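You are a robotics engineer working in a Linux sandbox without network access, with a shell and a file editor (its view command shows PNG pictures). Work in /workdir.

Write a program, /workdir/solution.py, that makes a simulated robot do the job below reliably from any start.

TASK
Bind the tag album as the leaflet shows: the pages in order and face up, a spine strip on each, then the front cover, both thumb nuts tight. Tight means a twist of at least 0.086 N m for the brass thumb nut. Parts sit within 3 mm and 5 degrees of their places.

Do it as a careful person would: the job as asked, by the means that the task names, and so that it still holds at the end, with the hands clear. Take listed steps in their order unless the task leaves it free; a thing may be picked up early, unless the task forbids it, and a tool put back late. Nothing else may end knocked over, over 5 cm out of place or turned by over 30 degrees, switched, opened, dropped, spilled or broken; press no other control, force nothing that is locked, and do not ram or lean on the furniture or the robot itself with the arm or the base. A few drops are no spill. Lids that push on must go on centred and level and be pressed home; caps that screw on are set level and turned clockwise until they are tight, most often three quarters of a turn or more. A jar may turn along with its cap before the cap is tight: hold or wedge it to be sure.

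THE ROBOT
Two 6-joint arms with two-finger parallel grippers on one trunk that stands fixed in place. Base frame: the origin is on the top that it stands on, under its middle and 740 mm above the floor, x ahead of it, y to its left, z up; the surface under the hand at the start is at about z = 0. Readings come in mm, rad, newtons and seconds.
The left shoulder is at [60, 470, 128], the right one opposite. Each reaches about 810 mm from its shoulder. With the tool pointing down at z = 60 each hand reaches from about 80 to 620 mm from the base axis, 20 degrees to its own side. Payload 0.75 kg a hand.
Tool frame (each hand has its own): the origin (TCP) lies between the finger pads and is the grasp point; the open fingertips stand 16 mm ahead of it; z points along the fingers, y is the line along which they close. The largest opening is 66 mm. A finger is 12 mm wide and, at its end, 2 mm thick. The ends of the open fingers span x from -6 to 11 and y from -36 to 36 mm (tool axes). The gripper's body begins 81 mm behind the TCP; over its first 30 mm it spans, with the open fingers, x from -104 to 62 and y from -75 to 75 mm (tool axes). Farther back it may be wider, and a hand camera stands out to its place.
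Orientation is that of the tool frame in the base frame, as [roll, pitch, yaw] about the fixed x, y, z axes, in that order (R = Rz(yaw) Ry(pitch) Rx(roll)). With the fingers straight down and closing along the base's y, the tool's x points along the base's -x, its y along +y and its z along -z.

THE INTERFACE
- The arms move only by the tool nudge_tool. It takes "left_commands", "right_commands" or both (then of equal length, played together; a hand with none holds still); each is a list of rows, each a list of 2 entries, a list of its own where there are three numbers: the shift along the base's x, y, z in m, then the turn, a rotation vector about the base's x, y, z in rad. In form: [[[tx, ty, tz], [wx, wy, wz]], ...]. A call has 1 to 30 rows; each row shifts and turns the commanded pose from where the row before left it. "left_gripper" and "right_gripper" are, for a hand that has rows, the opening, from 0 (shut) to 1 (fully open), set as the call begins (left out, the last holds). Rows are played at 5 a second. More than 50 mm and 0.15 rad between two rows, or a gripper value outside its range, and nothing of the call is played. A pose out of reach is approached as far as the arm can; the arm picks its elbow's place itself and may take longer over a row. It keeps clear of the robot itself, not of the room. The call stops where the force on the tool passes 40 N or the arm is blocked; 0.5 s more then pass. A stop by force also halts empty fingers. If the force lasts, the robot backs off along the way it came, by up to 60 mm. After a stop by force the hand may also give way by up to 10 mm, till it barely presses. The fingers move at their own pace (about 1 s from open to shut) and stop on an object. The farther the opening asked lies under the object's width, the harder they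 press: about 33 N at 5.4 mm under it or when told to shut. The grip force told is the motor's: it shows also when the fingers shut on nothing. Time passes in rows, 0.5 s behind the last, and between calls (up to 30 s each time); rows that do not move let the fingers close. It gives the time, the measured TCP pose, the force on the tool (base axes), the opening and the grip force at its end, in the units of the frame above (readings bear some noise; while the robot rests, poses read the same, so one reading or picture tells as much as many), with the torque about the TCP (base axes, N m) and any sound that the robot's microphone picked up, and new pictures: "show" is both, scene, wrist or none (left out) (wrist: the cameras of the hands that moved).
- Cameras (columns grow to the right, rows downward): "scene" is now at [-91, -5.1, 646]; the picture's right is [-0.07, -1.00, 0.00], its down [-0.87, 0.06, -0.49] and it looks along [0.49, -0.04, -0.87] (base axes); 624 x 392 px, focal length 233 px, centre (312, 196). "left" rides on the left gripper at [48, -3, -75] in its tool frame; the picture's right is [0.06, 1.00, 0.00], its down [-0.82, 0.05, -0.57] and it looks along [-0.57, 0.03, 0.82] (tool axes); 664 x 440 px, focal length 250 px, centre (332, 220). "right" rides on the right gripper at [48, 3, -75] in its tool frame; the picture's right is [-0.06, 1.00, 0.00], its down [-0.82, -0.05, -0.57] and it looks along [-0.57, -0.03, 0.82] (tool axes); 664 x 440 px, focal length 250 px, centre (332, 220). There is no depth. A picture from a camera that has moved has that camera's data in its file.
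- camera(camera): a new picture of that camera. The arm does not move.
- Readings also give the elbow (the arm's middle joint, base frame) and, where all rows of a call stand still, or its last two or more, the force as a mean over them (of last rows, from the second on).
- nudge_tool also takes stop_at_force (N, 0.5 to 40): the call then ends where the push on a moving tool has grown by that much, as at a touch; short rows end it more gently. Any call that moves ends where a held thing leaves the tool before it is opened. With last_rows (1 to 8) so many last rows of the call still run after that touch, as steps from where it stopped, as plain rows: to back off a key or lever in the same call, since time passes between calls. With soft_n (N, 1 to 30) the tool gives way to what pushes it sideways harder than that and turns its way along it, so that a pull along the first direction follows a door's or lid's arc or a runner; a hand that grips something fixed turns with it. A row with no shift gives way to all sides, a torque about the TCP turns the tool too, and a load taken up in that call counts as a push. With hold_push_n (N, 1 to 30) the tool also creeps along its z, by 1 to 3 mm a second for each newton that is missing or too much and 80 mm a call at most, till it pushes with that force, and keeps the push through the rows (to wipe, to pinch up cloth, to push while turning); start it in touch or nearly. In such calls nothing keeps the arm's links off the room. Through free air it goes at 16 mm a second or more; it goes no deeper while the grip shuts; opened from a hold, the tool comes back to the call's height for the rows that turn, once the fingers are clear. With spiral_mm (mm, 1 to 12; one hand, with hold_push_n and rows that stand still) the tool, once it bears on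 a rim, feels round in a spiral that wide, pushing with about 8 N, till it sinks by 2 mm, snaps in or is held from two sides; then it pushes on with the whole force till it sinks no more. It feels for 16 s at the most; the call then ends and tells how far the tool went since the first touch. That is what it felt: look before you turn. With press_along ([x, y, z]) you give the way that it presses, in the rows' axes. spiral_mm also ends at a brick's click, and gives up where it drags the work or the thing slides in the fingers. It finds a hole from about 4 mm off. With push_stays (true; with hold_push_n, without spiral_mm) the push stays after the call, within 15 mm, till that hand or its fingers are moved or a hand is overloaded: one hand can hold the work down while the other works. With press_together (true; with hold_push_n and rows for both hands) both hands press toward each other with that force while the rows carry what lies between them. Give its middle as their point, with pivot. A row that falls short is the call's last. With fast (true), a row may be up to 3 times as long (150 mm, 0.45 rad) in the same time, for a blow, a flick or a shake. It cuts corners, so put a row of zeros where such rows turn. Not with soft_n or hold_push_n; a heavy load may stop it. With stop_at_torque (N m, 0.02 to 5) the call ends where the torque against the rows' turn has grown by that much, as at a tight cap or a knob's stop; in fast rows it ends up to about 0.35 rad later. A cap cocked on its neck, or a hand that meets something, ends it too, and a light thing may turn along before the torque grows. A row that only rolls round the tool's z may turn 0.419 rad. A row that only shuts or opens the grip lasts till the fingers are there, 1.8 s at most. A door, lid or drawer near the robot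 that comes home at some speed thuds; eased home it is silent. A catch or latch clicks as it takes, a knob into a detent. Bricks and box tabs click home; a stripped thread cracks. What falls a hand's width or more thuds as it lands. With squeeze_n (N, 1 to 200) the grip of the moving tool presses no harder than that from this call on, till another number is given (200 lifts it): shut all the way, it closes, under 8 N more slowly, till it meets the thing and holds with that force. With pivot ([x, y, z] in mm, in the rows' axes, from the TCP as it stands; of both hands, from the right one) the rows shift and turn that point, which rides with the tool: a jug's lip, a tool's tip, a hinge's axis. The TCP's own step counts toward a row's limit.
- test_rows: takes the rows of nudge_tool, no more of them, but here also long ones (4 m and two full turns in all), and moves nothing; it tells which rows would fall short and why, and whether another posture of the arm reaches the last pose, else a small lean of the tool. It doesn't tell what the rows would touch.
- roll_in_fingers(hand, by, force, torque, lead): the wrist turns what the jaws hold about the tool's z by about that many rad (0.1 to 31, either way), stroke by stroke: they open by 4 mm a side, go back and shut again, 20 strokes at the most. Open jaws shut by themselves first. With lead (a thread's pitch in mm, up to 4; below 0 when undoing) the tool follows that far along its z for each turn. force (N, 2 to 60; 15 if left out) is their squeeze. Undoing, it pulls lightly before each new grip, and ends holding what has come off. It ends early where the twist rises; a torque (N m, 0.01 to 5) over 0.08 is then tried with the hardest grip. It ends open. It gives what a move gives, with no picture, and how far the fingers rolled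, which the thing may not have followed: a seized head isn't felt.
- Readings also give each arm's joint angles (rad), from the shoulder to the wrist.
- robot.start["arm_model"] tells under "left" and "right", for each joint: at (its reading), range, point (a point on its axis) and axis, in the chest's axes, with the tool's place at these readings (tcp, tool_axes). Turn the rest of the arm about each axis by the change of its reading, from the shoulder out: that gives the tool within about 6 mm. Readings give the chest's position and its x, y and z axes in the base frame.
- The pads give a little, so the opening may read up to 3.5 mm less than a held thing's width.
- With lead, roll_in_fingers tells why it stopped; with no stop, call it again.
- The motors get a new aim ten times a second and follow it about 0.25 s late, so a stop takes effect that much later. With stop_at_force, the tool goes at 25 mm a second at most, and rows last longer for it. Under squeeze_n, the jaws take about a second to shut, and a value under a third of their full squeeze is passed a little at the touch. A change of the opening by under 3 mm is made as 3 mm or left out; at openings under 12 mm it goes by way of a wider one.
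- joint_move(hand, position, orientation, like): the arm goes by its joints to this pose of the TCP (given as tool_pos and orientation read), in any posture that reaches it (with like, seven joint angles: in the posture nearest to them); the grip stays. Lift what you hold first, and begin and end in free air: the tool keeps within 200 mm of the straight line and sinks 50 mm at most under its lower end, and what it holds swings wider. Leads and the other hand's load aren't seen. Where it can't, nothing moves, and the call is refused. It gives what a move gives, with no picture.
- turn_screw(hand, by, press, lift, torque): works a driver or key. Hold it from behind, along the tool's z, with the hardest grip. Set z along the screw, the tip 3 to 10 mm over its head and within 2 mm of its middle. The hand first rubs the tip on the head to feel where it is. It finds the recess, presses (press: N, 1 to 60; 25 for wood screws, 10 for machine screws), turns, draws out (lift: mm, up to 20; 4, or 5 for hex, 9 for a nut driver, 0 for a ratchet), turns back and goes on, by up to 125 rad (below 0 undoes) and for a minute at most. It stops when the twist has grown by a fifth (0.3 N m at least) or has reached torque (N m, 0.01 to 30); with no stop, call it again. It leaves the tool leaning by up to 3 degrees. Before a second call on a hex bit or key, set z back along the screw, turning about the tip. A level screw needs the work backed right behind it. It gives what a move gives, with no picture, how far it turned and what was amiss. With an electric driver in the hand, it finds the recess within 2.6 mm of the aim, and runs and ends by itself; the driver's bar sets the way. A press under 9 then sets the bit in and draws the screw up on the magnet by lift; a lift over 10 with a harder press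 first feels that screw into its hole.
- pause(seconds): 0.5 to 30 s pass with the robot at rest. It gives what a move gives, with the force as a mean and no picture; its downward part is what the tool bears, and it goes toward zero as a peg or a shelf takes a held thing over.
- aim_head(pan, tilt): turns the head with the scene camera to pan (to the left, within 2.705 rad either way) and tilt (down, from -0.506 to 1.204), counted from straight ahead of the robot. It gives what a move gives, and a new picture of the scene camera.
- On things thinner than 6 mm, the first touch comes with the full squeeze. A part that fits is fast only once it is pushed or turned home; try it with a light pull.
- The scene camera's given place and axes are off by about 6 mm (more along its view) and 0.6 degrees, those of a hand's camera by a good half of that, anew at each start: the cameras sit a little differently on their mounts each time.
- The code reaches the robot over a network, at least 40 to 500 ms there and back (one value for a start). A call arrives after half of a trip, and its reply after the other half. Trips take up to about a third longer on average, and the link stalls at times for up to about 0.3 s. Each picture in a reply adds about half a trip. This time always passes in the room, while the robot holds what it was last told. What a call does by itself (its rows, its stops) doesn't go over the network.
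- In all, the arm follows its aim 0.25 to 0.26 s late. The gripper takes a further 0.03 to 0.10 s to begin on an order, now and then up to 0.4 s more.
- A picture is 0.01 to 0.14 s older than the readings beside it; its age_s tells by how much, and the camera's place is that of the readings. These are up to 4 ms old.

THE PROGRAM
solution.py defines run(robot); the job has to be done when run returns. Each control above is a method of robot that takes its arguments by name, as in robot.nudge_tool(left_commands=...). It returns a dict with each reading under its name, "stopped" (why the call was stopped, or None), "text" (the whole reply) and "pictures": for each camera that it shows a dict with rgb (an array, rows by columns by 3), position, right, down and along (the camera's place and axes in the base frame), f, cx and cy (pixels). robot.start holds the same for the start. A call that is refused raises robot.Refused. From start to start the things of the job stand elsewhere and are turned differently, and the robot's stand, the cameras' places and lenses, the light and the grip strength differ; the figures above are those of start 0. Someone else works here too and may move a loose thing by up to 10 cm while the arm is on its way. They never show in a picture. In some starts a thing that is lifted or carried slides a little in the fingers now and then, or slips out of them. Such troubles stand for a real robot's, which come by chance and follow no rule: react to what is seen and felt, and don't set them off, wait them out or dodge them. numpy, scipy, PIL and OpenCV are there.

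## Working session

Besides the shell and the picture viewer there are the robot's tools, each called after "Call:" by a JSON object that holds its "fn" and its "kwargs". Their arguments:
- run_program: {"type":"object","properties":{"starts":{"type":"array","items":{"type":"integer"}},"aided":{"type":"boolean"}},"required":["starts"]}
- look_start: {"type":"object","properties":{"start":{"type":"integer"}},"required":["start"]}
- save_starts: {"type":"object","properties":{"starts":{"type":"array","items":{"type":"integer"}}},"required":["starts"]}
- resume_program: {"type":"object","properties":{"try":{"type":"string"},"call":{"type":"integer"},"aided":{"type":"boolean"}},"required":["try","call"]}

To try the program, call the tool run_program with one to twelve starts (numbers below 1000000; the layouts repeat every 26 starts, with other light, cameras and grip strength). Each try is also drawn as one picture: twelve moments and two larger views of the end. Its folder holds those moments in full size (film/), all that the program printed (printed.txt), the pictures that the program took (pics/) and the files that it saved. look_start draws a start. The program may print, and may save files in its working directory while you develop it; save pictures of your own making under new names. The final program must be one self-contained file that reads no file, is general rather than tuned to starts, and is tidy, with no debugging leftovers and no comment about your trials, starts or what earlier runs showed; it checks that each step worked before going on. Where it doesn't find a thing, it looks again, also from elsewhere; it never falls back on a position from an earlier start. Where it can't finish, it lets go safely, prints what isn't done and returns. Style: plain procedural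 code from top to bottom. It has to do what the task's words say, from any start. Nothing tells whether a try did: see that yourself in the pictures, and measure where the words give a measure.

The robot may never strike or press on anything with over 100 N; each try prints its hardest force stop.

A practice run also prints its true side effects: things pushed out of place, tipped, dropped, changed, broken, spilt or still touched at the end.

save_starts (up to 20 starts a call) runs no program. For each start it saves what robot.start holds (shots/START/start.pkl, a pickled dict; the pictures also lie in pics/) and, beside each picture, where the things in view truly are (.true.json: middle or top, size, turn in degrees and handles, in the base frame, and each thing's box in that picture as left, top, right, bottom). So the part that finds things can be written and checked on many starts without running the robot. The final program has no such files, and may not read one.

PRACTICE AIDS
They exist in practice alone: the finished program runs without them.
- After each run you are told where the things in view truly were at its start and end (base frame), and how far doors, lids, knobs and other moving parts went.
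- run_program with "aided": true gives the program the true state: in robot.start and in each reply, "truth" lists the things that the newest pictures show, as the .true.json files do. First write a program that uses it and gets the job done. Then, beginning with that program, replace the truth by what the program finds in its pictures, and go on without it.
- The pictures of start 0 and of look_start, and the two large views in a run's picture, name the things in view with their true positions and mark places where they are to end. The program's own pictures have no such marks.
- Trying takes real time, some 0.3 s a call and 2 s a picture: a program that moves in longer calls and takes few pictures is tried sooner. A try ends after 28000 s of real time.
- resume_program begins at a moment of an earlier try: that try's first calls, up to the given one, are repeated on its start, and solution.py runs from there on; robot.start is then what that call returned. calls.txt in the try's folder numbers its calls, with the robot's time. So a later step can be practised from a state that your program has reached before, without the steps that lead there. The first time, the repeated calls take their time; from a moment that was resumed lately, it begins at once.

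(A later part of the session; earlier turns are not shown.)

```bash
cd /workdir && cat src/d_job.py src/z_dev.py src/e1.py src/e2lib.py
```

```text
# ---------------------------------------------------------------- finding things

def hide(view, shape, pose, height=0.0):
    """Takes the patch that a thing covers out of a picture."""
    corners = np.vstack([shape.points + (0, 0, height), shape.points - (0, 0, shape.thickness)])
    outline = cv2.convexHull(np.int32(np.round(project(view, carry(pose, corners)))))
    cv2.fillConvexPoly(view.clear, outline, 0)
    cv2.polylines(view.clear, [outline], True, 0, 3)


def measure(view, kind, rough, tilt=3):
    """The exact pose of a plate that lies about here, and how well it fits the picture."""
    shape, fits = job.shapes[kind], []
    for guess in [rough] if kind == "strip" else [rough, rough @ spin(np.pi)]:
        fits += [fit_shape(view, shape, guess, (8, 8, 10, tilt, tilt, 8), (14, 9, 6, 4, 3, 2, 2))]
        fits += [fit_shape(view, shape, guess @ shift(x), (8, 8, 2, 1, 1, 8), (6, 4, 3, 2, 2)) for x in (-6, 0, 6)]
    if kind == "back":
        fits = [(pose, min(share, fit_posts(view, pose, 4)[1].mean())) for pose, share in fits]
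    return max(fits, key=lambda found: found[1])


def measure_nut(view, rough, spread=(3, 3, 8, 3, 3, 8)):
    fits = [fit_shape(view, job.shapes["nut"], rough @ spin(turn * DEG), spread, (3, 2, 2, 2)) for turn in (-10, 0, 10)]
    return max(fits, key=lambda found: found[1])


def recognise(view, kind, near, reach, tilt=3):
    """The pose of a part of this kind within reach of a place, or None."""
    if kind == "nut":
        roughs = sorted(locate_bores(view, near, reach), key=lambda rough: apart(rough, near))
    else:
        roughs = locate(view, job.shapes[kind], near[:2, 3], (reach, reach), near[2, 3], 2)
    for rough in roughs:
        pose, share = measure_nut(view, rough) if kind == "nut" else measure(view, kind, rough, tilt)
        if share > 0.68 and kind == "nut":
            top = min((job.shapes[kind].top, job.shapes[kind].thickness), key=lambda z: abs(pose[2, 3] - 2 - z))
            if abs(pose[2, 3] - 2 - top) < 4:
                pose = measure_nut(view, lying(*pose[:2, 3], top, yaw_of(pose)), (3, 3, 0.1, 1, 1, 8))[0]
        if share > 0.68:
            return pose
    return None


def grasp(arm, kind):
    """The tool's pose on a part, in the part's frame, with the camera towards the arm's shoulder."""
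    tips = {"back": -6.0, "nut": -11.0}.get(kind, -LAYER - 1.7)
    pads = 2.0 if kind == "nut" else PAD_MIDDLE
    return pointing_down(0, 0, tips + FINGERTIP, 0 if arm.side > 0 else np.pi) @ shift(x=-pads)


def handy(arm, kind, pose):
    """Of the poses that are alike for a part's outline, the one that turns the wrist least."""
    count = job.shapes[kind].symmetry
    poses = [pose @ spin(2 * np.pi * k / count) for k in range(count)]
    if kind == "back":
        return max(poses, key=lambda each: (each @ grasp(arm, kind))[:2, 0] @ (1, 0.45 * arm.side))
    return min(poses, key=lambda each: abs(wrap(yaw_of(each) + np.pi / 2)))


def travel(arm, goal, **options):
    """Goes to a pose by way of a height that clears the posts."""
    here = tool(arm)
    stops = []
    if apart(goal, here) > 35:
        stops += [shift(z=82 - here[2, 3]) @ here] if here[2, 3] < 72 else []
        stops += [shift(z=82 - goal[2, 3]) @ goal] if goal[2, 3] < 72 else []
    go(arm, *stops, goal, **options)


def park(arm):
    travel(arm, pointing_down(290, 470 * arm.side, 170, -arm.side * np.pi / 2))


def viewpoint(arm, kind, pose):
    above = max(55, 95 - pose[2, 3] - grasp(arm, kind)[2, 3])
    return levelled(pose) @ grasp(arm, kind) @ shift(job.shapes[kind].size[0] / 6.5, 0, -above)


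def look_from(arm, pose):
    travel(arm, pose, **{arm.name + "_gripper": 1.0})
    if arm.opening < FULL_OPENING - 1:
        set_grip(arm, FULL_OPENING)
    return hand_view(arm)


def survey(kind):
    """Places where the head's camera sees something like this part."""
    for arm in job.arms:
        if abs(tool(arm)[1, 3]) < 440:
            park(arm)
    view = scene_view()
    if job.album is not None:
        hide(view, job.shapes["back"], job.album, 30)
    shape = job.shapes[kind]
    return locate(view, shape, (270, 0), (190, 560), shape.top, 3)


def arm_for(place):
    return job.arms[0 if place[1, 3] > 0 else 1]


def inspect(arm, kind, place):
    """Looks for a part round a place, and once more from straight above it if it lies elsewhere."""
    for _ in range(3):
        view = look_from(arm, viewpoint(arm, kind, handy(arm, kind, place)))
        if job.album is not None:
            hide(view, job.shapes["back"], job.album, 30)
        pose = recognise(view, kind, place, 130)
        if pose is None:
            return None
        pose = handy(arm, kind, pose)
        turned = abs(wrap(yaw_of(pose) - yaw_of(handy(arm, kind, place))))
        if apart(pose, place) < 16 and (turned < 15 * DEG or kind == "nut"):
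            break
        place = pose
    return pose


def find(kind):
    """A loose part of this kind and the arm to take it with."""
    known = [job.places[kind]] if kind in job.places else []
    for places in (lambda: known, lambda: survey(kind)):
        for place in places():
            if job.shapes[kind].symmetry == 1 and kind not in job.places:
                place = place @ spin(np.pi * (np.sin(yaw_of(place)) > 0))
            arm = arm_for(place)
            for other in job.arms:
                if other is not arm and abs(tool(other)[1, 3]) < 440:
                    park(other)
            pose = inspect(arm, kind, place)
            if pose is not None:
                job.places[kind] = pose
                return arm, pose
    raise Trouble(f"the {kind} is not to be seen")


# ---------------------------------------------------------------- calibration

def check_camera(arm):
    """Over the bare table: learns its colour, and from the fingers where the camera truly sits."""
    view = look_from(arm, pointing_down(170, 70 * arm.side, 140, -arm.side * np.pi / 2))
    arm.table_tone = bare_table_tone(view)
    view.tone -= arm.table_tone
    view.rgb = np.minimum(view.rgb, 110)
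    view.clear[3:-3, 3:-3] = 1
    pose, share = fit(view, tool(arm), lambda eye: finger_edges(arm.opening), "black", (3, 3, 3, 0.15, 0.15, 0.15),
                      (20, 14, 10, 7, 5, 3, 2, 2))
    if share > 0.5:
        arm.mount = inverse(pose) @ view.pose


def fit_offsets():
    """Finds the joints' offsets that make all sightings of the back agree and show it flat on the table."""
    def errors(offsets):
        result = [offsets / (4 * DEG)]
        for group in job.sightings:
            poses = [chain(arm, q + offsets.reshape(2, 6)[(arm.side < 0) * 1])[0] @ seen for arm, q, seen in group]
            flat = np.array([(*pose[:2, 3] / 0.4, yaw_of(inverse(poses[0]) @ pose) / (0.25 * DEG)) for pose in poses])
            result += [(flat - flat.mean(axis=0)).ravel()]
            result += [(*pose[2, :2] / (0.4 * DEG), (pose[2, 3] - BACK_TOP) / 0.6) for pose in poses]
            result += [(pose - chain(arm, q)[0] @ seen)[:2, 3] / 40 for pose, (arm, q, seen) in zip(poses, group)]
        return np.concatenate(result)

    start = np.concatenate([arm.offsets for arm in job.arms])
    offsets = least_squares(errors, start, loss="soft_l1", x_scale=0.01).x
    for arm, part in zip(job.arms, offsets.reshape(2, 6)):
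        arm.offsets = part


def calibrate(arm, place, group):
    """Looks at the back from several sides. Gives its pose, or None if it isn't there."""
    looks = 0
    for x, y, z in ((15, 0, 60), (0, 45, 30), (0, -45, 30), (25, 0, 110), (0, 0, 0)):
        above = viewpoint(arm, "back", handy(arm, "back", place)) @ shift(x, y, -z)
        if joints_for(arm, above) is None:
            continue
        pose = recognise(look_from(arm, above), "back", place, 130 if looks == 0 else 25, tilt=6)
        if pose is None:
            if looks == 0:
                return None
            continue
        seen = inverse(tool(arm)) @ pose
        if not group:
            job.sightings.append(group)
        group.append((arm, arm.q, seen))
        fit_offsets()
        place, looks = levelled(tool(arm) @ seen), looks + 1
    return place if looks > 2 else None


# ---------------------------------------------------------------- taking and placing

def pick(arm, kind, pose):
    """Takes a part and lifts it. Gives its pose in the tool's frame."""
    shape = job.shapes[kind]
    pose = levelled(pose) if tilt_of(pose) < 3 * DEG else pose
    goal = pose @ grasp(arm, kind)
    opening = min(FULL_OPENING, shape.size[1] + 15)
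    go(arm, shift(z=24) @ goal, pace=15, **{arm.name + "_gripper": opening / FULL_OPENING})
    descend(arm, goal, within=0.5 if kind == "nut" else 1.2)
    set_grip(arm, 0, squeeze=18)
    held = inverse(tool(arm)) @ pose
    held = gripped(held)
    go(arm, shift(z=82 - goal[2, 3]) @ goal, pace=15)
    return look_in_hand(arm, kind, held)[0]


def gripped(held):
    """A part's pose in the tool's frame once the jaws have centred it and turned it along them."""
    turn = yaw_of(held)
    return shift(y=-held[1, 3]) @ spin(np.round(turn / np.pi) * np.pi - turn) @ held


def look_in_hand(arm, kind, held):
    """Measures how a part sits in the fingers. Gives that and the picture, with the part hidden."""
    shape = job.shapes[kind]
    if arm.opening < shape.size[1] - 5:
        raise Trouble(f"the {kind} is not in the hand")
    view = hand_view(arm)
    if kind == "nut":
        rough = (locate_bores(view, tool(arm) @ held, 8) + [tool(arm) @ held])[0]
        pose, share = measure_nut(view, rough, (3, 1, 1, 3, 5, 8))
    else:
        pose, share = fit_shape(view, shape, tool(arm) @ held, (4, 1, 3, 3, 5, 2), (12, 8, 5, 3, 2, 2))
    if share < 0.4:
        raise Trouble(f"the {kind} is not seen in the hand")
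    hide(view, shape, pose)
    return inverse(tool(arm)) @ pose, view


def release(arm, kind):
    set_grip(arm, min(FULL_OPENING, job.shapes[kind].size[1] + 9))
    go(arm, shift(z=max(20, 82 - tool(arm)[2, 3])) @ tool(arm), pace=12)


def bring_back():
    """Calibrates both arms and sets the album's back down where both of them reach it."""
    spot = lying(155, 0, BACK_TOP, -np.pi / 2)
    for place in survey("back"):
        arm = arm_for(place)
        pose = calibrate(arm, place, [])
        if pose is not None:
            break
    else:
        raise Trouble("the album's back is not to be seen")
    facing = handy(arm, "back", pose)
    held = pick(arm, "back", facing) @ inverse(facing) @ pose
    goal = spot @ inverse(held)
    halfway = lying(210, 0, 0, 0) @ shift(*-goal[:2, 3]) @ shift(z=82 - goal[2, 3]) @ goal
    go(arm, halfway, shift(z=25) @ goal)
    descend(arm, goal, within=3, gate=0)
    release(arm, "back")
    group = []
    for each in (arm, job.arms[1 - (arm.side < 0) * 1]):
        spot = calibrate(each, spot, group)
        if spot is None:
            raise Trouble("the album's back is not to be seen")
        park(each)
    job.album = spot


def seat(kind, level):
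    """Where a plate lies when it is bound, in the album's frame."""
    return shift(0, 17 if kind == "strip" else 0, LAYER * (level + 1))


def thread(arm, kind, held, level):
    """Brings a plate's holes down over the posts and lets it go just above the stack."""
    def over(bottom, aside=(0, 0)):
        return job.album @ shift(*aside, bottom - LAYER * level) @ seat(kind, level) @ inverse(held)

    aside = (-18 * arm.side, -15) if kind == "strip" else (-10 * arm.side, -22)
    travel(arm, over(POST_HEIGHT + 26, aside))
    for _ in range(4):
        descend(arm, over(POST_HEIGHT + 12, aside), within=1.5, gate=3)
        held, view = look_in_hand(arm, kind, held)
        album, seen = fit_posts(view, job.album, 5)
        if seen.min() < 0.3 or seen.max() < 0.7:
            raise Trouble("the posts are not where they were")
        job.album = album
        middle = carry(held, (0, 17 - seat(kind, level)[1, 3], -LAYER))
        go(arm, over(POST_HEIGHT + 14), pace=8)
        descend(arm, over(POST_HEIGHT - 4.5), middle, within=0.5, gate=10)
        held, view = look_in_hand(arm, kind, held)
        holes = carry(inverse(job.album) @ tool(arm) @ held @ inverse(seat(kind, level)),
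                      np.c_[POSTS, [LAYER * level] * 2])
        if holes[:, 2].max() < POST_HEIGHT - 2:
            break
        go(arm, shift(z=20) @ tool(arm), over(POST_HEIGHT + 22, aside), pace=8)
    else:
        raise Trouble(f"the {kind} does not go onto the posts")
    tips = (inverse(held) @ shift(z=FINGERTIP))[2, 3] + LAYER
    descend(arm, over(LAYER * level - tips + (1.2 if kind == "strip" else 0)), middle, within=2, gate=0)
    release(arm, kind)


def check_seated(arm, kind, level):
    view = look_from(arm, viewpoint(arm, "cover", job.album @ shift(0, 8, 20)))
    album, seen = fit_posts(view, job.album, 6, twist=2)
    if seen.min() < 0.3 or seen.max() < 0.7:
        raise Trouble("the posts are not where they were")
    job.album = levelled(album)
    job.album[2, 3] = BACK_TOP
    pose, share = fit_shape(view, job.shapes[kind], album @ seat(kind, level), (1, 1, 4, 4, 2, 1), (8, 5, 3, 2, 2))
    off = gap(inverse(album @ seat(kind, level)) @ pose, np.eye(4))
    print(f"{kind}: off by {off[:3].round(1)} mm, {(off[3:] / DEG).round(1)} degrees, fit {share:.2f}")


def bind(kind, level):
    arm, pose = find(kind)
    thread(arm, kind, pick(arm, kind, pose), level)
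    check_seated(arm, kind, level)


def setup(robot):
    job.robot, job.shapes, job.places, job.sightings, job.album = robot, make_shapes(), {}, [], None
    job.arms = [make_arm(name, robot.start) for name in ("left", "right")]


def run(robot):
    setup(robot)
    note(robot.aim_head(pan=0, tilt=1.0))
    for arm in job.arms:
        park(arm)
    for arm in job.arms:
        check_camera(arm)
        park(arm)
    bring_back()
    for level, kind in enumerate(ORDER):
        bind(kind, level)
    for arm in job.arms:
        park(arm)


# ================================================================ development only
import pickle as _pk, traceback as _tb, sys as _sys
np.set_printoptions(precision=2, suppress=True, linewidth=200)
_D = SimpleNamespace(n=0, views=[], states={}, log=open('dev.txt', 'w'))
def _say(*a):
    print('[%d]' % _D.n, *a, file=_D.log, flush=True)
def _pz(p):
    return None if p is None else '(%.1f %.1f %.1f | %.2f %.2f %.2f)' % (*p[:3, 3], *Rotation.from_matrix(p[:3, :3]).as_euler('xyz', degrees=True))
def _fmt(v):
    if isinstance(v, np.ndarray) and v.shape == (4, 4): return _pz(v)
    if isinstance(v, SimpleNamespace): return getattr(v, 'name', 'obj')
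    if isinstance(v, (tuple, list)): return '[' + ' '.join(map(_fmt, v[:6])) + ']'
    if isinstance(v, float): return '%.2f' % v
    return 'fn' if callable(v) else str(v)
def _state():
    return _pk.dumps(dict(job={k: v for k, v in vars(job).items() if k not in ('robot', 'shapes', 'reply')}))
class _Robot:
    def __init__(s, r): s._r = r; s.start = r.start; s.Refused = r.Refused
    def __getattr__(s, k):
        f = getattr(s._r, k)
        def g(*a, **o):
            _D.n += 1
            r = f(*a, **o)
            if k not in ('nudge_tool', 'camera') or r.get('stopped'): _say(k, {x: y for x, y in o.items() if 'commands' not in x}, r.get('stopped'), r['text'].split('time_s')[0][:400])
            for l in r['text'].split('\n'):
                if 'sound' in l or 'heard' in l: _say('SOUND', l)
            return r
        return g
def _wrap(name, show=None):
    f = globals().get(name)
    if f is None: return
    def g(*a, **o):
        if name in ('bind', 'fit_nut', 'bring_back'): _D.states[_D.n] = _state(); _say('==', name, _fmt(a))
        try: r = f(*a, **o)
        except Trouble as e:
            _say(name, 'TROUBLE', e); raise
        if show: show(r, *a, **o)
        return r
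    globals()[name] = g
def _show_view(v, arm=None):
    v.n = _D.n; v.fits = []
    _D.views.append(dict(n=_D.n, name=arm.name if arm else 'scene', pose=v.pose, f=v.f, centre=v.centre, fits=v.fits, tone=arm and arm.table_tone, opening=arm and arm.opening, tool=arm and tool(arm), q=arm and arm.q))
def _show_fit(r, view, guess, edges, colour, spread, reaches):
    pts = edges(carry(inverse(r[0]), view.pose[:3, 3]))[0]
    px = project(view, carry(r[0], pts))
    view.fits.append(dict(pose=r[0], share=r[1], guess=guess, colour=str(colour), px=px, shown=sample(view.clear, px[None])[0] > .99))
    d = gap(inverse(guess) @ r[0], np.eye(4))
    if _sys._getframe(3).f_code.co_name not in ('measure', 'measure_nut', '<listcomp>'): _say('  fit', colour, '%.2f' % r[1], d[:3], d[3:] / DEG)
_wrap('hand_view', _show_view); _wrap('scene_view', _show_view); _wrap('fit', _show_fit)
_wrap('measure', lambda r, v, k, *a, **o: _say('  measure', k, _fmt(r)))
_wrap('measure_nut', lambda r, *a, **o: _say('  nut', _fmt(r)))
_wrap('fit_offsets', lambda r: _say('  offsets', np.concatenate([a.offsets for a in job.arms]) / DEG))
_wrap('check_camera', lambda r, a: _say('mount', a.name, _pz(a.mount), a.table_tone))
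_wrap('look_in_hand', lambda r, a, k, h: _say('  held', k, _pz(r[0]), 'opening', a.opening, 'grip', job.reply[a.name + '_finger_force']))
_wrap('descend', lambda r, a, g, point=(0, 0, 0), **o: _say('  descend', r, 'z %.1f' % g[2, 3], miss_at(a, g, point)[:3], miss_at(a, g, point)[3:] / DEG, 'F', job.reply[a.name + '_ft_force']))
def _show_posts(r, view, album, *a, **o):
    px = np.vstack([project(view, carry(r[0], post_edges(p, carry(inverse(r[0]), view.pose[:3, 3]))[0])) for p in POSTS])
    view.fits.append(dict(pose=r[0], share=r[1].mean(), guess=album, colour='posts', px=px, shown=np.ones(len(px), bool)))
    d = gap(inverse(album) @ r[0], np.eye(4))
    if r[1].max() > .4: _say('  posts', r[1], d[:3], '%.2f' % (d[5] / DEG))
_wrap('fit_posts', _show_posts)
_D.steps = []
_wrap('step_down', lambda r, a, miss, point, drop, within: _D.steps.append(dict(n=_D.n, arm=a.name, within=within, drop=drop, z=tool(a)[2, 3], miss=miss, aim=a.aim, q=a.q, sag=a.sag, lean=a.lean)))
_wrap('survey', lambda r, k: _say('survey', k, [tuple(int(x) for x in p[:2, 3]) for p in r]))
for _n in ('bind', 'fit_nut', 'bring_back', 'thread', 'pick', 'find'): _wrap(_n)
_run = run
def _restore(robot, blob):
    setup(robot); vars(job).update(_pk.loads(blob)['job']); note(robot.start)
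    for a in job.arms:
        t = a.table_tone
        if len(t) == 3: a.table_tone = np.array([t[0], t[1], t[0] + t[1], t[2]])
def run(robot):
    try: (globals().get('_experiment') or _run)(_Robot(robot))
    except Exception:
        _say(_tb.format_exc()); print(_tb.format_exc()[-120:])
    finally:
        _D.states[_D.n] = _state()
        _pk.dump(dict(steps=_D.steps, views=_D.views, states=_D.states), open('dev.pkl', 'wb'))

def _mark(label=''):
    _D.states[_D.n] = _state(); _say('== mark', label)
def _truth(*keys):
    for t in job.reply.get('truth', []):
        if any(k in str(t.get('name')) for k in keys): _say('   truth', t['name'][:11], t.get('centre'), t.get('yaw'), t.get('tilt'), t.get('foot_top_z'))

def _short(r, name):
    return ' | '.join(l for l in r['text'].split('\n') if not l.startswith(('left' if name == 'right' else 'right', 'chest', 'head', name + '_elbow', name + '_orient', name + '_tool')))
def _go(robot):
    arm, pose = find("nut")
    _truth('nut')
    held = pick(arm, "nut", pose)
    job.held = held
    _truth('nut')
    _mark('nut held')
    def over(bottom, aside=(0, 0)):
        return job.album @ shift(*(POSTS[1] + aside), bottom + 13) @ grasp(arm, "nut") @ inverse(gripped(levelled(held @ pointing_down(0,0,0,0)) @ inverse(pointing_down(0,0,0,0))) @ grasp(arm, "nut"))
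    def over(bottom, aside=(0, 0)):
        goal = job.album @ shift(*(POSTS[1] + aside), bottom) @ pointing_down(0, 0, 0, np.pi)
        return goal @ shift(*-carry(held, (0, 0, -13)))
    travel(arm, over(POST_HEIGHT + 26, (-25, 0)))
    descend(arm, over(POST_HEIGHT + 10, (-25, 0)), within=1.5, gate=3)
    held, view = look_in_hand(arm, "nut", held)
    album, seen = fit_posts(view, job.album, 5)
    album, seen = fit_posts(view, job.album, 5, sure=0.1, bare=(0, 1))
    job.album = album
    _truth('nut', 'back')
    go(arm, over(POST_HEIGHT + 14), pace=8)
    job.held = held
    _mark('above')
    descend(arm, over(POST_HEIGHT - 4), carry(held, (0, 0, -13)), within=0.5, gate=10)
    held, view = look_in_hand(arm, "nut", held)
    _say('nut in album', _pz(inverse(job.album) @ tool(arm) @ held))
    _truth('nut', 'back')
    job.held = held
    _mark('on post')

    for k in range(2):
        r = note(robot.roll_in_fingers(hand=arm.name, by=3.14, force=10, lead=0.8))
        _say(r['text']); _say(_pz(tool(arm)))
        arm.aim = arm.q + arm.sag
        hand_view(arm); _truth('nut', 'back')
        _mark('rolled')
def roll(arm, by, **options):
    count = int(abs(by) / 0.4) + 1
    aims = [arm.aim + np.r_[np.zeros(5), by * (k + 1) / count] for k in range(count)]
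    return play(arm, aims + aims[-1:] * 2, **options)

def swing(arm, goal, like):
    q = solve(arm, goal, like) - arm.offsets
    pose = chain(arm, q)[0]
    reply = note(job.robot.joint_move(hand=arm.name, position=pose[:3, 3].tolist(), like=np.insert(q, 2, 0).tolist(),
                                      orientation=Rotation.from_matrix(pose[:3, :3]).as_euler("xyz").tolist()))
    arm.aim, arm.sag, arm.lean = q, q - arm.q, np.zeros(6)
    _say('swing', q, arm.q)

def hold(arm):
    tip = carry(job.album, (-52 * arm.side, -10, 27))
    away = arm.points[0][:2] - tip[:2]
    bearing = np.arctan2(away[1], away[0])
    def at(back, up):
        return lying(*tip, bearing) @ shift(back, 0, up) @ frame(turn=(0, 55 * DEG, 0)) @ pointing_down(0, 0, 0, arm.side * np.pi / 2) @ shift(-PAD_MIDDLE, 0, -FINGERTIP)
    set_grip(arm, 0, 10)
    swing(arm, at(70, 70), np.array([1.3 * arm.side, 0.2, 2.4, 0, -0.5, -1.57 * arm.side]))
    go(arm, at(0, 22), pace=15)
    hand_view(arm)
    point = np.array((PAD_MIDDLE, 0, FINGERTIP))
    descend(arm, at(0, 6), point, within=2.5, gate=3)
    for k in range(12):
        step_down(arm, miss_at(arm, at(0, 0), point), point, 2, 3)
        _say('   press', miss_at(arm, at(0, 0), point)[:3], job.reply[arm.name + '_ft_force'], arm.q)
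        if job.reply[arm.name + '_ft_force'][2] > 11: break
    hand_view(arm); _truth('nut', 'back')

def regrip(arm, turned, squeeze):
    nut = job.nut
    roll(arm, 0.8 - arm.q[5])
    for _ in range(3):
        v = hand_view(arm)
        nut = lying(*nut[:2, 3], max(49, 54.3 - turned / 6.283 * 0.8), yaw_of(nut))
        nut, share = measure_nut(v, locate_bores(v, nut, 15)[0], (3, 3, 0.1, 0.5, 0.5, 8))
        goal = pointing_down(*nut[:2, 3], 55.5, yaw_of(tool(arm)) + np.pi) @ shift(x=-0.7)
        miss = miss_at(arm, goal, (0, 0, 8))
        _say('   miss', miss[:3], miss[3:] / DEG)
        if length(miss[:2]) < 1.5 and abs(miss[2]) < 1.5: break
        for _ in range(3):
            miss = miss_at(arm, goal, (0, 0, 8))
            if length(miss[:2]) < 1 and abs(miss[2]) < 1: break
            step_down(arm, miss, np.array((0, 0, 8.)), -0.7 * miss[2] * (abs(miss[2]) > 1), 1.0)
    job.nut = nut
    _truth('nut', 'back')
    job.turned = turned
    _mark('turned %.1f' % turned)
    set_grip(arm, 0, squeeze)

def log(arm):
    r = job.reply
    _say('     lag %.4f' % (arm.aim[5] - arm.q[5]), r[arm.name + '_moment'], r[arm.name + '_ft_force'], arm.opening, _pz(tool(arm)), r['left_ft_force'])
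```

```bash
cd /workdir && cat src/e2.py src/e3.py; ls runs; tail -80 runs/025*/dev.txt | cut -c1-260; cat off.py sh.py
```

```text
def roll(arm, by, **options):
    count = int(abs(by) / 0.4) + 1
    aims = [arm.aim + np.r_[np.zeros(5), by * (k + 1) / count] for k in range(count)]
    return play(arm, aims + aims[-1:] * 2, **options)

def swing(arm, goal, like):
    q = solve(arm, goal, like) - arm.offsets
    pose = chain(arm, q)[0]
    reply = note(job.robot.joint_move(hand=arm.name, position=pose[:3, 3].tolist(), like=np.insert(q, 2, 0).tolist(),
                                      orientation=Rotation.from_matrix(pose[:3, :3]).as_euler("xyz").tolist()))
    arm.aim, arm.sag, arm.lean = q, q - arm.q, np.zeros(6)
    _say('swing', q, arm.q)

def hold(arm):
    tip = carry(job.album, (-52 * arm.side, -10, 27))
    away = arm.points[0][:2] - tip[:2]
    bearing = np.arctan2(away[1], away[0])
    def at(back, up):
        return lying(*tip, bearing) @ shift(back, 0, up) @ frame(turn=(0, 55 * DEG, 0)) @ pointing_down(0, 0, 0, arm.side * np.pi / 2) @ shift(-PAD_MIDDLE, 0, -FINGERTIP)
    set_grip(arm, 0, 10)
    swing(arm, at(70, 70), np.array([1.3 * arm.side, 0.2, 2.4, 0, -0.5, -1.57 * arm.side]))
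    go(arm, at(0, 22), pace=15)
    hand_view(arm)
    point = np.array((PAD_MIDDLE, 0, FINGERTIP))
    descend(arm, at(0, 6), point, within=2.5, gate=3)
    for k in range(12):
        step_down(arm, miss_at(arm, at(0, 0), point), point, 2, 3)
        _say('   press', miss_at(arm, at(0, 0), point)[:3], job.reply[arm.name + '_ft_force'], arm.q)
        if job.reply[arm.name + '_ft_force'][2] > 11: break
    hand_view(arm); _truth('nut', 'back')

def regrip(arm, turned, squeeze):
    nut = job.nut
    roll(arm, 0.8 - arm.q[5])
    for _ in range(3):
        v = hand_view(arm)
        nut = lying(*nut[:2, 3], max(49, 54.3 - turned / 6.283 * 0.8), yaw_of(nut))
        nut, share = measure_nut(v, locate_bores(v, nut, 15)[0], (3, 3, 0.1, 0.5, 0.5, 8))
        goal = pointing_down(*nut[:2, 3], 55.5, yaw_of(tool(arm)) + np.pi) @ shift(x=-0.7)
        miss = miss_at(arm, goal, (0, 0, 8))
        _say('   miss', miss[:3], miss[3:] / DEG)
        if length(miss[:2]) < 1.5 and abs(miss[2]) < 1.5: break
        for _ in range(3):
            miss = miss_at(arm, goal, (0, 0, 8))
            if length(miss[:2]) < 1 and abs(miss[2]) < 1: break
            step_down(arm, miss, np.array((0, 0, 8.)), -0.7 * miss[2] * (abs(miss[2]) > 1), 1.0)
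    job.nut = nut
    _truth('nut', 'back')
    job.turned = turned
    _mark('turned %.1f' % turned)
    set_grip(arm, 0, squeeze)

def log(arm):
    r = job.reply
    _say('     lag %.4f' % (arm.aim[5] - arm.q[5]), r[arm.name + '_moment'], r[arm.name + '_ft_force'], arm.opening, _pz(tool(arm)), r['left_ft_force'])

def _go(robot):
    arm = job.arms[1]
    job.nut = tool(arm) @ job.held
    turned = 0
    set_grip(arm, 38, 10)
    roll(arm, 2.0 - arm.q[5])
    hold(job.arms[0])
    for k in range(26):
        regrip(arm, turned, 10)
        for j in range(1 if turned < 35 else 6):
            by = 2.094 if turned < 35 and j == 0 else 0.349
            roll(arm, by)
            turned += by
            log(arm)
        hand_view(arm); _truth('nut', 'back')
        if any(abs(t['yaw'] + 90) > 20 for t in job.reply['truth'] if 'back' in t['name']): break
        if job.reply['right_moment'][2] > 0.2: break
        set_grip(arm, 38, 10)
def roll(arm, by, **options):
    count = int(abs(by) / 0.4) + 1
    aims = [arm.aim + np.r_[np.zeros(5), by * (k + 1) / count] for k in range(count)]
    return play(arm, aims + aims[-1:] * 2, **options)

def swing(arm, goal, like):
    q = solve(arm, goal, like) - arm.offsets
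    pose = chain(arm, q)[0]
    reply = note(job.robot.joint_move(hand=arm.name, position=pose[:3, 3].tolist(), like=np.insert(q, 2, 0).tolist(),
                                      orientation=Rotation.from_matrix(pose[:3, :3]).as_euler("xyz").tolist()))
    arm.aim, arm.sag, arm.lean = q, q - arm.q, np.zeros(6)
    _say('swing', q, arm.q)

def hold(arm):
    tip = carry(job.album, (-52 * arm.side, -10, 27))
    away = arm.points[0][:2] - tip[:2]
    bearing = np.arctan2(away[1], away[0])
    def at(back, up):
        return lying(*tip, bearing) @ shift(back, 0, up) @ frame(turn=(0, 55 * DEG, 0)) @ pointing_down(0, 0, 0, arm.side * np.pi / 2) @ shift(-PAD_MIDDLE, 0, -FINGERTIP)
    set_grip(arm, 0, 10)
    swing(arm, at(70, 70), np.array([1.3 * arm.side, 0.2, 2.4, 0, -0.5, -1.57 * arm.side]))
    go(arm, at(0, 22), pace=15)
    hand_view(arm)
    point = np.array((PAD_MIDDLE, 0, FINGERTIP))
    descend(arm, at(0, 6), point, within=2.5, gate=3)
    for k in range(12):
        step_down(arm, miss_at(arm, at(0, 0), point), point, 2, 3)
        _say('   press', miss_at(arm, at(0, 0), point)[:3], job.reply[arm.name + '_ft_force'], arm.q)
        if job.reply[arm.name + '_ft_force'][2] > 11: break
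    hand_view(arm); _truth('nut', 'back')

def regrip(arm, turned, squeeze):
    nut = job.nut
    roll(arm, 0.8 - arm.q[5])
    for _ in range(3):
        v = hand_view(arm)
        nut = lying(*nut[:2, 3], max(49, 54.3 - turned / 6.283 * 0.8), yaw_of(nut))
        nut, share = measure_nut(v, locate_bores(v, nut, 15)[0], (3, 3, 0.1, 0.5, 0.5, 8))
        goal = pointing_down(*nut[:2, 3], 55.5, yaw_of(tool(arm)) + np.pi) @ shift(x=-0.7)
        miss = miss_at(arm, goal, (0, 0, 8))
        _say('   miss', miss[:3], miss[3:] / DEG)
        if length(miss[:2]) < 1.5 and abs(miss[2]) < 1.5: break
        for _ in range(3):
            miss = miss_at(arm, goal, (0, 0, 8))
            if length(miss[:2]) < 1 and abs(miss[2]) < 1: break
            step_down(arm, miss, np.array((0, 0, 8.)), -0.7 * miss[2] * (abs(miss[2]) > 1), 1.0)
    job.nut = nut
    _truth('nut', 'back')
    job.turned = turned
    _mark('turned %.1f' % turned)
    set_grip(arm, 0, squeeze)

def log(arm):
    r = job.reply
    _say('     lag %.4f' % (arm.aim[5] - arm.q[5]), r[arm.name + '_moment'], r[arm.name + '_ft_force'], arm.opening, _pz(tool(arm)), r['left_ft_force'])

def _go(robot):
    arm = job.arms[1]
    turned = job.turned
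    set_grip(arm, 0, 200)
    T = 0.05
    for k in range(2):
        q0 = arm.q[5]
        for j in range(22):
            roll(arm, -0.015)
            m0 = job.reply['right_moment'][2]
            aims = [arm.aim + np.r_[np.zeros(5), 0.02 * (i + 1)] for i in range(12)]
            stop = play(arm, aims, stop_at_torque=T)
            r = job.reply
            _say('%.2f T %.3f' % (turned + arm.q[5] - q0, T), bool(stop), m0, r['right_moment'], r['right_ft_force'], r['left_ft_force'], arm.opening, _pz(tool(arm)))
            T = T + 0.02 if stop else max(0.02, T - 0.005)
            if arm.opening < 21.5 or arm.q[5] > 2.75: break
        turned += arm.q[5] - q0
        hand_view(arm); _truth('nut', 'back')
        set_grip(arm, 38, 10)
        if k == 0: regrip(arm, turned, 200)
002_start1
004_start0
005_start5
006_start5
007_start5
008_start3
009_start3
010_start3
011_start3
012_start3
013_start3
014_start3
015_start3
016_start3
017_start3
018_start3
019_start3
020_start3
021_start3
022_start3
023_start3
024_start3
025_start3
[645] 35.81 T 0.050 False -0.08 [0.1, 0.06, 0.05] [0.4, -0.9, -0.5] [-0.4, 0.5, 10.2] 23.4 (173.3 -45.9 56.6 | 179.40 0.47 -161.62)
[647] 36.03 T 0.045 False -0.04 [0.12, -0.13, 0.09] [-0.2, -1.4, 0.3] [-0.5, -0.3, 9.6] 23.4 (173.0 -46.1 56.6 | 179.35 0.12 -174.34)
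[649] 36.26 T 0.040 False -0.05 [0.1, 0.08, 0.08] [0.3, -2.1, 0.4] [0.3, -0.2, 9.8] 23.4 (173.1 -46.2 56.6 | 179.37 0.01 172.70)
[651] 36.49 T 0.035 False -0.01 [0.08, 0.0, 0.04] [0.4, -0.6, 0.9] [0.1, 0.6, 8.8] 23.4 (172.9 -46.4 56.6 | 179.43 -0.16 159.69)
[653] 36.72 T 0.030 False -0.04 [0.19, -0.06, 0.09] [-1.8, -5.3, -0.5] [0.3, -0.7, 10.1] 23.4 (172.7 -46.3 56.7 | 179.67 -0.21 146.46)
[655] nudge_tool {'stop_at_torque': 0.02500000000000001} stopped in row 7 (right hand): the torque grew by the amount asked; the commanded pose is now the measured one 
[655] 36.82 T 0.025 True -0.04 [0.01, 0.02, -0.14] [0.8, 1.0, -0.7] [-1.7, 2.0, 2.0] 23.4 (173.0 -46.4 56.8 | 179.76 -0.18 140.56)
[657] 37.02 T 0.045 False -0.06 [-0.06, 0.0, 0.1] [0.1, 1.3, 1.1] [-0.3, 0.1, -0.4] 23.4 (172.4 -46.4 56.7 | 179.91 -0.39 128.87)
[659] nudge_tool {'stop_at_torque': 0.040000000000000015} stopped in row 5 (right hand): the torque grew by the amount asked; the commanded pose is now the measured one 
[659] 37.10 T 0.040 True -0.07 [-0.11, 0.0, -0.05] [0.6, 1.9, 0.9] [-1.4, 1.1, 0.0] 23.4 (172.4 -46.3 56.6 | 179.86 -0.33 124.58)
[661] nudge_tool {'stop_at_torque': 0.06000000000000001} stopped in row 11 (right hand): the torque grew by the amount asked; the commanded pose is now the measured one 
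[661] 37.26 T 0.060 True -0.07 [-0.11, 0.07, -0.18] [0.2, 1.5, 2.3] [-0.8, 1.0, 1.0] 23.4 (172.3 -46.5 56.6 | 179.84 -0.40 115.48)
[663] 37.47 T 0.080 False -0.1 [-0.12, 0.07, 0.06] [1.0, -0.1, 0.2] [-0.7, -0.1, 0.1] 23.4 (171.2 -46.1 56.8 | 179.88 -0.40 103.68)
[665] nudge_tool {'stop_at_torque': 0.07500000000000001} stopped in row 12 (right hand): the torque grew by the amount asked; the commanded pose is now the measured one 
[665] 37.69 T 0.075 True -0.06 [-0.18, 0.05, -0.01] [0.4, 1.2, 2.2] [0.1, 1.0, -0.5] 23.4 (171.8 -46.4 56.7 | -180.00 -0.40 90.80)
[666]    truth album back  [157.0, -1.0, 23.0] -98.0 0 [0.0, 45.0]
[666]    truth brass thumb [168.0, -45.0, 43.0] -74.0 0 [37.0, 50.0]
[666]    truth brass thumb [295.0, -320.0, 13.0] -90.0 0 [6.0, 19.0]
[669]   nut [(171.5 -45.7 49.5 | 0.14 0.10 -87.97) 0.75]
[669]    miss [-1.04 -0.13 -1.38] [-0.76  0.43 -0.  ]
[669]    truth album back  [157.0, -1.0, 23.0] -98.0 0 [0.0, 45.0]
[669]    truth brass thumb [168.0, -45.0, 43.0] -74.0 0 [37.0, 50.0]
[669]    truth brass thumb [295.0, -320.0, 13.0] -90.0 0 [6.0, 19.0]
[669] == mark turned 37.7
[672] nudge_tool {'stop_at_torque': 0.09500000000000001} stopped in row 4 (right hand): the torque grew by the amount asked; the commanded pose is now the measured one 
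[672] 37.72 T 0.095 True -0.12 [-0.17, 0.11, -0.04] [0.4, 1.6, 2.5] [0.2, -0.3, 0.6] 23.4 (172.4 -45.5 56.7 | 179.56 0.70 -150.38)
[674] nudge_tool {'stop_at_torque': 0.11500000000000002} stopped in row 9 (right hand): the torque grew by the amount asked; the commanded pose is now the measured one 
[674] 37.83 T 0.115 True -0.1 [-0.21, 0.06, -0.11] [0.4, 2.1, 2.0] [-0.7, 0.1, 0.4] 23.4 (172.8 -45.4 56.8 | 179.53 0.80 -156.29)
[676] 38.03 T 0.135 False -0.09 [-0.13, -0.12, 0.13] [0.4, 0.3, -0.1] [-0.2, -1.4, -0.3] 23.4 (172.8 -45.3 56.7 | 179.20 0.66 -167.98)
[678] 38.25 T 0.130 False 0.04 [-0.17, -0.09, 0.13] [1.4, 0.4, 0.0] [-0.1, -0.2, 0.4] 23.4 (173.8 -45.8 56.7 | 179.16 0.59 179.06)
[680] 38.49 T 0.125 False 0.05 [-0.13, -0.11, 0.11] [0.4, -0.4, -0.1] [0.3, 0.5, 1.1] 23.4 (174.6 -46.1 56.7 | 179.01 0.33 165.65)
[682] 38.70 T 0.120 False -0.03 [-0.11, -0.07, 0.1] [0.3, -1.8, -0.1] [0.4, 0.0, 0.9] 23.4 (174.4 -46.3 56.6 | 179.06 0.10 153.11)
[684] 38.93 T 0.115 False -0.03 [-0.13, -0.11, 0.14] [0.7, -0.6, 0.9] [-0.5, -0.1, 0.4] 23.4 (174.2 -46.1 56.6 | 179.03 -0.23 140.11)
[686] 39.15 T 0.110 False -0.03 [-0.09, -0.13, 0.1] [-0.5, 1.5, 0.1] [0.4, 0.2, -0.1] 23.4 (173.3 -45.4 56.7 | 179.27 -0.68 127.39)
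[688] 39.38 T 0.105 False 0.05 [-0.21, -0.02, 0.1] [0.3, -0.9, 1.7] [0.4, 0.4, 0.5] 23.4 (173.6 -45.4 56.6 | 179.29 -0.79 114.28)
[690] nudge_tool {'stop_at_torque': 0.09999999999999998} stopped in row 9 (right hand): the torque grew by the amount asked; the commanded pose is now the measured one 
[690] 39.52 T 0.100 True -0.03 [-0.18, 0.06, -0.01] [0.5, 2.1, 2.1] [0.0, -0.9, 1.1] 23.4 (173.3 -45.0 56.6 | 179.45 -0.91 106.43)
[692] nudge_tool {'stop_at_torque': 0.11999999999999998} stopped in row 8 (right hand): the torque grew by the amount asked; the commanded pose is now the measured one 
[692] 39.61 T 0.120 True -0.04 [-0.15, 0.1, -0.08] [-0.5, 3.6, 1.2] [0.2, -0.1, 0.0] 23.4 (173.2 -45.0 56.6 | 179.43 -0.94 101.51)
[694] nudge_tool {'stop_at_torque': 0.13999999999999999} stopped in row 6 (right hand): the torque grew by the amount asked; the commanded pose is now the measured one 
[694] 39.67 T 0.140 True -0.12 [-0.14, 0.07, -0.15] [1.2, 1.4, 0.5] [-0.2, -0.3, 1.2] 23.4 (173.3 -45.2 56.6 | 179.48 -0.92 97.62)
[695]    truth album back  [205.0, -16.0, 23.0] -165.0 0 [0.0, 45.0]
[695]    truth brass thumb [169.0, -43.0, 43.0] 173.0 0 [37.0, 50.0]
[695]    truth brass thumb [295.0, -320.0, 13.0] -90.0 0 [6.0, 19.0]
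import pickle,json,glob,sys,os
from PIL import Image
exec(open('src/a_head.py').read()+open('src/b_arm.py').read()+open('src/c_eye.py').read()+open('src/d_job.py').read())
np.set_printoptions(precision=2,suppress=True,linewidth=170)
SH=job.shapes=make_shapes()
def sview(p):
    axes=np.transpose([p['right'],p['down'],p['along']])
    v=make_view(p,frame(p['position'],Rotation.from_matrix(axes).as_rotvec()),np.zeros(4));v.tone-=bare_table_tone(v);return v
NAMES={'album back with two posts':'back','black spine strip':'strip','album front cover':'cover','brass thumb nut':'nut','teal tag page':'teal page','cream tag page':'cream page','red tag page':'red page','blue tag page':'blue page'}
from ld import load
def t4(t): return t if len(t)==4 else np.array([t[0],t[1],t[0]+t[1],t[2]])
def hview(v,mask=True):
    p=dict(rgb=np.array(Image.open(v['file']).convert('RGB')),f=v['f'],cx=v['centre'][0]+.5,cy=v['centre'][1]+.5)
    arm=SimpleNamespace(name='x',aim=None,table_tone=t4(v['tone']),mount=inverse(v['tool'])@v['pose'],opening=v['opening'])
    global play,tool
    p0,t0=play,tool;play=lambda *a,**o:None;tool=lambda a:v['tool'];job.reply=dict(pictures=dict(x=p))
    try: return hand_view(arm)
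    finally: play,tool=p0,t0
def tiles(ims,cols,out='pics/m.png'):
    ims=list(ims)
    while len(ims)%cols: ims.append(ims[0]*0)
    Image.fromarray(np.vstack([np.hstack(ims[i:i+cols]) for i in range(0,len(ims),cols)]).astype(np.uint8)).save(out)
def crop(view,c,r,s,pts=(),txt=''):
    M=np.array([[s,0,r*s-c[0]*s],[0,s,r*s-c[1]*s]]);im=np.clip(cv2.warpAffine(view.rgb,M,(2*r*s,2*r*s),flags=cv2.INTER_CUBIC),0,255).astype(np.uint8)
    for p in pts: cv2.circle(im,tuple(np.round((M@[*p,1])*8).astype(int).tolist()),8,(0,0,255),-1,cv2.LINE_AA,3)
    cv2.putText(im,txt,(2,11),0,.4,(0,255,0));return im
import sys,pickle,glob,cv2,numpy as np
# sh.py RUN n,n,n [scale] [cols] [crop]: pictures with the fitted models drawn in
from ld import load
D=load(sys.argv[1])
ns=[int(x) for x in sys.argv[2].split(',')];s=float(sys.argv[3]) if len(sys.argv)>3 else 1;cols=int(sys.argv[4]) if len(sys.argv)>4 else 2
crop=[int(x) for x in sys.argv[5].split(',')] if len(sys.argv)>5 else [0,0,664,440]
ims=[]
for v in D['views']:
    if v['n'] not in ns: continue
    im=cv2.imread(v['file']);im=cv2.copyMakeBorder(im,0,440-im.shape[0],0,664-im.shape[1],0)
    im=cv2.resize(im[crop[1]:crop[3],crop[0]:crop[2]],None,fx=s,fy=s,interpolation=cv2.INTER_CUBIC)
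    best={}
    for f in v['fits']:
        if f['share']>=best.get(f['colour'],dict(share=-1))['share']: best[f['colour']]=f
    for f in best.values():
        for p,o in zip(f['px'],f['shown']):
            if o: cv2.circle(im,tuple(np.round(((p-crop[:2]+.5)*s-.5)*8).astype(int).tolist()),5,(255,0,255) if f['colour']=='posts' else (0,255,0),-1,cv2.LINE_AA,3)
    cv2.putText(im,str(v['n'])+' '+' '.join('%s %.2f'%(c,f['share']) for c,f in best.items()),(3,12),0,.45,(255,255,0));ims.append(im)
while len(ims)%cols: ims.append(ims[0]*0)
cv2.imwrite('pics/m.png',np.vstack([np.hstack(ims[i:i+cols]) for i in range(0,len(ims),cols)]))
```

```bash
cd /workdir && cat runs/024*/dev.txt | cut -c1-230 | head -120; ls runs/024*/ runs/024*/pics | head -60; tail -30 runs/024*/calls.txt | cut -c1-200
```

```text
[650] 35.74 M [0.05 0.05 0.05 0.05 0.08] 0.056 lag 0.0072 open 23.4 33.0 (173.1 -46.0 56.6 | 179.41 0.40 -156.51) (40.0, [169.0, -45.0, 44.0])
[657] 35.88 M [0.07 0.06 0.07 0.07 0.05] 0.064 lag 0.0055 open 23.4 32.5 (173.0 -46.1 56.6 | 179.41 0.35 -164.60) (32.0, [169.0, -45.0, 43.0])
[664] 36.02 M [0.06 0.06 0.04 0.04 0.06] 0.052 lag 0.0044 open 23.4 33.3 (172.8 -46.2 56.6 | 179.45 0.29 -172.62) (24.0, [169.0, -45.0, 43.0])
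[671] 36.16 M [0.1  0.1  0.1  0.09 0.07] 0.092 lag 0.0034 open 23.4 33.6 (173.0 -46.1 56.6 | 179.43 0.20 179.29) (16.0, [169.0, -45.0, 43.0])
[678] 36.30 M [0.09 0.08 0.13 0.09 0.1 ] 0.098 lag 0.0062 open 23.4 33.3 (172.7 -46.3 56.7 | 179.51 -0.11 171.27) (8.0, [168.0, -45.0, 43.0])
[685] 36.44 M [0.07 0.11 0.08 0.07 0.07] 0.080 lag 0.0130 open 23.4 33.2 (172.8 -46.3 56.7 | 179.45 -0.21 163.36) (0.0, [169.0, -45.0, 43.0])
[692] 36.58 M [0.05 0.06 0.07 0.07 0.04] 0.058 lag 0.0071 open 23.4 33.3 (172.8 -46.4 56.7 | 179.45 -0.19 155.28) (-8.0, [169.0, -45.0, 43.0])
[699] 36.72 M [0.1  0.1  0.09 0.07 0.05] 0.082 lag 0.0089 open 23.4 32.8 (172.9 -46.3 56.6 | 179.40 -0.29 147.38) (-16.0, [169.0, -45.0, 43.0])
[706] 36.86 M [0.09 0.06 0.09 0.05 0.05] 0.068 lag 0.0090 open 23.4 33.0 (172.9 -46.4 56.7 | 179.51 -0.43 139.30) (-24.0, [169.0, -45.0, 43.0])
[713] 37.00 M [0.08 0.07 0.04 0.08 0.09] 0.072 lag 0.0056 open 23.4 32.6 (172.9 -46.4 56.7 | 179.48 -0.35 131.17) (-33.0, [169.0, -45.0, 43.0])
[720] 37.14 M [0.06 0.06 0.07 0.09 0.08] 0.072 lag 0.0067 open 23.4 32.7 (172.9 -46.4 56.6 | 179.51 -0.56 123.21) (-41.0, [169.0, -45.0, 43.0])
[727] 37.28 M [0.08 0.09 0.08 0.11 0.09] 0.090 lag 0.0031 open 23.4 33.1 (172.9 -46.4 56.6 | 179.55 -0.68 115.02) (-49.0, [169.0, -45.0, 43.0])
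[734] 37.42 M [0.12 0.13 0.11 0.08 0.13] 0.114 lag 0.0094 open 23.4 32.7 (172.1 -46.5 56.8 | 179.88 -0.64 107.28) (-57.0, [168.0, -45.0, 43.0])
[741] 37.56 M [0.08 0.11 0.06 0.07 0.12] 0.088 lag 0.0055 open 23.4 32.3 (172.2 -46.5 56.6 | 179.93 -0.77 99.03) (-65.0, [169.0, -45.0, 43.0])
[748] 37.70 M [0.11 0.07 0.08 0.08 0.14] 0.096 lag 0.0082 open 23.4 33.0 (172.2 -46.5 56.7 | -179.97 -0.69 91.19) (-73.0, [169.0, -45.0, 43.0])
[751]   nut [(171.6 -46.1 49.5 | 0.09 0.11 -87.04) 0.75]
[751]    miss [-0.72  0.42 -1.87] [-0.67  0.16 -0.  ]
[755]   nut [(171.6 -46.1 49.5 | 0.08 0.15 -87.08) 0.73]
[755]    miss [-0.64 -1.78  1.52] [-0.49  0.07 -0.  ]
[758]   nut [(171.6 -46.0 49.5 | 0.09 0.12 -86.97) 0.75]
[758]    miss [-0.1  -0.05  0.59] [ 0.08 -0.14  0.  ]
[758]    truth album back  [152.0, -3.0, 22.0] -91.0 0 [0.0, 45.0]
[758]    truth brass thumb [168.0, -45.0, 43.0] -73.0 0 [37.0, 50.0]
[758]    truth brass thumb [295.0, -320.0, 13.0] -90.0 0 [6.0, 19.0]
[758] == mark turned 37.7
[766] 37.84 M [0.13 0.11 0.17 0.1  0.1 ] 0.122 lag 0.0034 open 23.0 32.6 (171.4 -45.9 55.3 | -179.93 -0.37 -156.49) (-80.0, [168.0, -45.0, 44.0])
[773] 37.98 M [0.11 0.1  0.12 0.12 0.11] 0.112 lag 0.0098 open 23.0 33.4 (171.2 -45.9 55.4 | -179.93 -0.41 -164.17) (-88.0, [168.0, -45.0, 44.0])
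[780] 38.12 M [0.08 0.1  0.12 0.09 0.09] 0.096 lag 0.0015 open 23.0 32.5 (171.1 -45.9 55.4 | -179.88 -0.25 -172.60) (-96.0, [168.0, -45.0, 44.0])
[787] 38.26 M [0.16 0.09 0.13 0.13 0.12] 0.126 lag 0.0096 open 23.0 33.1 (170.7 -46.0 55.5 | -179.79 -0.39 179.76) (-104.0, [167.0, -45.0, 44.0])
[794] 38.40 M [0.13 0.17 0.15 0.18 0.15] 0.156 lag 0.0110 open 23.0 33.3 (170.1 -46.3 55.7 | -179.77 -0.46 171.79) (-112.0, [167.0, -45.0, 44.0])
[801] 38.54 M [0.1  0.12 0.12 0.08 0.12] 0.108 lag 0.0064 open 23.0 32.9 (170.0 -46.3 55.8 | -179.75 -0.36 163.59) (-120.0, [167.0, -45.0, 44.0])
[808] 38.68 M [0.1  0.14 0.11 0.13 0.12] 0.120 lag 0.0154 open 23.0 33.6 (169.2 -46.3 56.0 | -179.55 -0.50 155.91) (-127.0, [166.0, -45.0, 44.0])
[815] 38.82 M [0.14 0.09 0.14 0.09 0.12] 0.116 lag 0.0147 open 23.0 32.8 (168.9 -46.2 56.0 | -179.63 -0.43 147.88) (-134.0, [166.0, -45.0, 44.0])
[822] 38.96 M [0.17 0.13 0.12 0.13 0.18] 0.146 lag 0.0098 open 23.4 32.9 (168.5 -45.7 56.1 | -179.69 -0.34 139.86) (-141.0, [165.0, -45.0, 44.0])
[829] 39.10 M [0.11 0.15 0.16 0.13 0.11] 0.132 lag 0.0136 open 23.4 33.7 (167.4 -46.0 57.2 | -179.33 -0.38 131.90) (-148.0, [164.0, -46.0, 45.0])
[836] 39.24 M [0.13 0.13 0.17 0.14 0.14] 0.142 lag 0.0123 open 23.4 33.1 (167.9 -45.5 56.9 | -179.46 -0.37 123.77) (-154.0, [165.0, -46.0, 45.0])
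[843] 39.38 M [0.13 0.14 0.14 0.14 0.11] 0.132 lag 0.0064 open 23.7 33.6 (166.2 -44.8 57.5 | -179.46 -0.25 115.81) (-157.0, [164.0, -46.0, 45.0])
[850] 39.52 M [0.13 0.11 0.14 0.11 0.14] 0.126 lag 0.0120 open 23.0 33.0 (166.5 -43.1 57.5 | -179.61 -0.66 108.02) (-157.0, [164.0, -46.0, 46.0])
[857] 39.66 M [0.14 0.12 0.12 0.12 0.14] 0.128 lag 0.0116 open 22.7 33.5 (166.2 -42.5 57.8 | -179.63 -0.79 100.00) (-160.0, [163.0, -47.0, 46.0])
[864] 39.80 M [0.18 0.12 0.09 0.16 0.13] 0.136 lag 0.0078 open 22.4 33.0 (165.3 -41.8 58.0 | -179.46 -0.82 91.87) (-162.0, [162.0, -48.0, 46.0])
[867]   nut [(165.0 -50.0 49.3 | 0.10 0.02 -86.51) 0.77]
[867]    miss [-5.16 -4.74 -3.8 ] [-0.07  0.   -0.  ]
[871]   nut [(165.2 -50.1 49.3 | 0.13 0.05 -86.33) 0.73]
[871]    miss [0.19 0.9  0.77] [ 0.54 -0.37 -0.  ]
[871]    truth album back  [150.0, -5.0, 22.0] -96.0 0 [0.0, 45.0]
[871]    truth brass thumb [162.0, -49.0, 43.0] -162.0 0 [37.0, 50.0]
[871]    truth brass thumb [295.0, -320.0, 13.0] -90.0 0 [6.0, 19.0]
[871] == mark turned 39.8
runs/024_start3/:
calls.txt
dev.pkl
dev.txt
film
film.png
pics
printed.txt
solution.py

runs/024_start3/pics:
703_right.json
703_right.png
711_right.json
711_right.png
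718_right.json
718_right.png
725_right.json
725_right.png
732_right.json
732_right.png
740_right.json
740_right.png
747_right.json
747_right.png
754_right.json
754_right.png
761_right.json
761_right.png
768_right.json
768_right.png
775_right.json
775_right.png
782_right.json
782_right.png
789_right.json
789_right.png
796_right.json
796_right.png
803_right.json
803_right.png
811_right.json
811_right.png
814_right.json
814_right.png
818_right.json
818_right.png
821_right.json
821_right.png
829_right.json
829_right.png
836_right.json
836_right.png
843_right.json
843_right.png
850_right.json
850_right.png
857_right.json
857_right.png
864_right.json
843 1177.7 s nudge_tool
844 1178.9 s nudge_tool
845 1179.7 s nudge_tool
846 1180.5 s nudge_tool
847 1181.2 s nudge_tool
848 1182.0 s nudge_tool
849 1182.7 s nudge_tool
850 1183.5 s nudge_tool
851 1184.7 s nudge_tool
852 1185.4 s nudge_tool
853 1186.2 s nudge_tool
854 1187.0 s nudge_tool
855 1187.7 s nudge_tool
856 1188.5 s nudge_tool
857 1189.2 s nudge_tool
858 1190.4 s nudge_tool
859 1191.2 s nudge_tool
860 1191.9 s nudge_tool
861 1192.7 s nudge_tool
862 1193.5 s nudge_tool
863 1194.2 s nudge_tool
864 1195.0 s nudge_tool
865 1197.6 s nudge_tool
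866 1199.8 s nudge_tool
867 1200.5 s nudge_tool
868 1201.6 s nudge_tool
869 1202.5 s nudge_tool
870 1203.5 s nudge_tool
871 1204.2 s nudge_tool
872 1206.5 s nudge_tool
```

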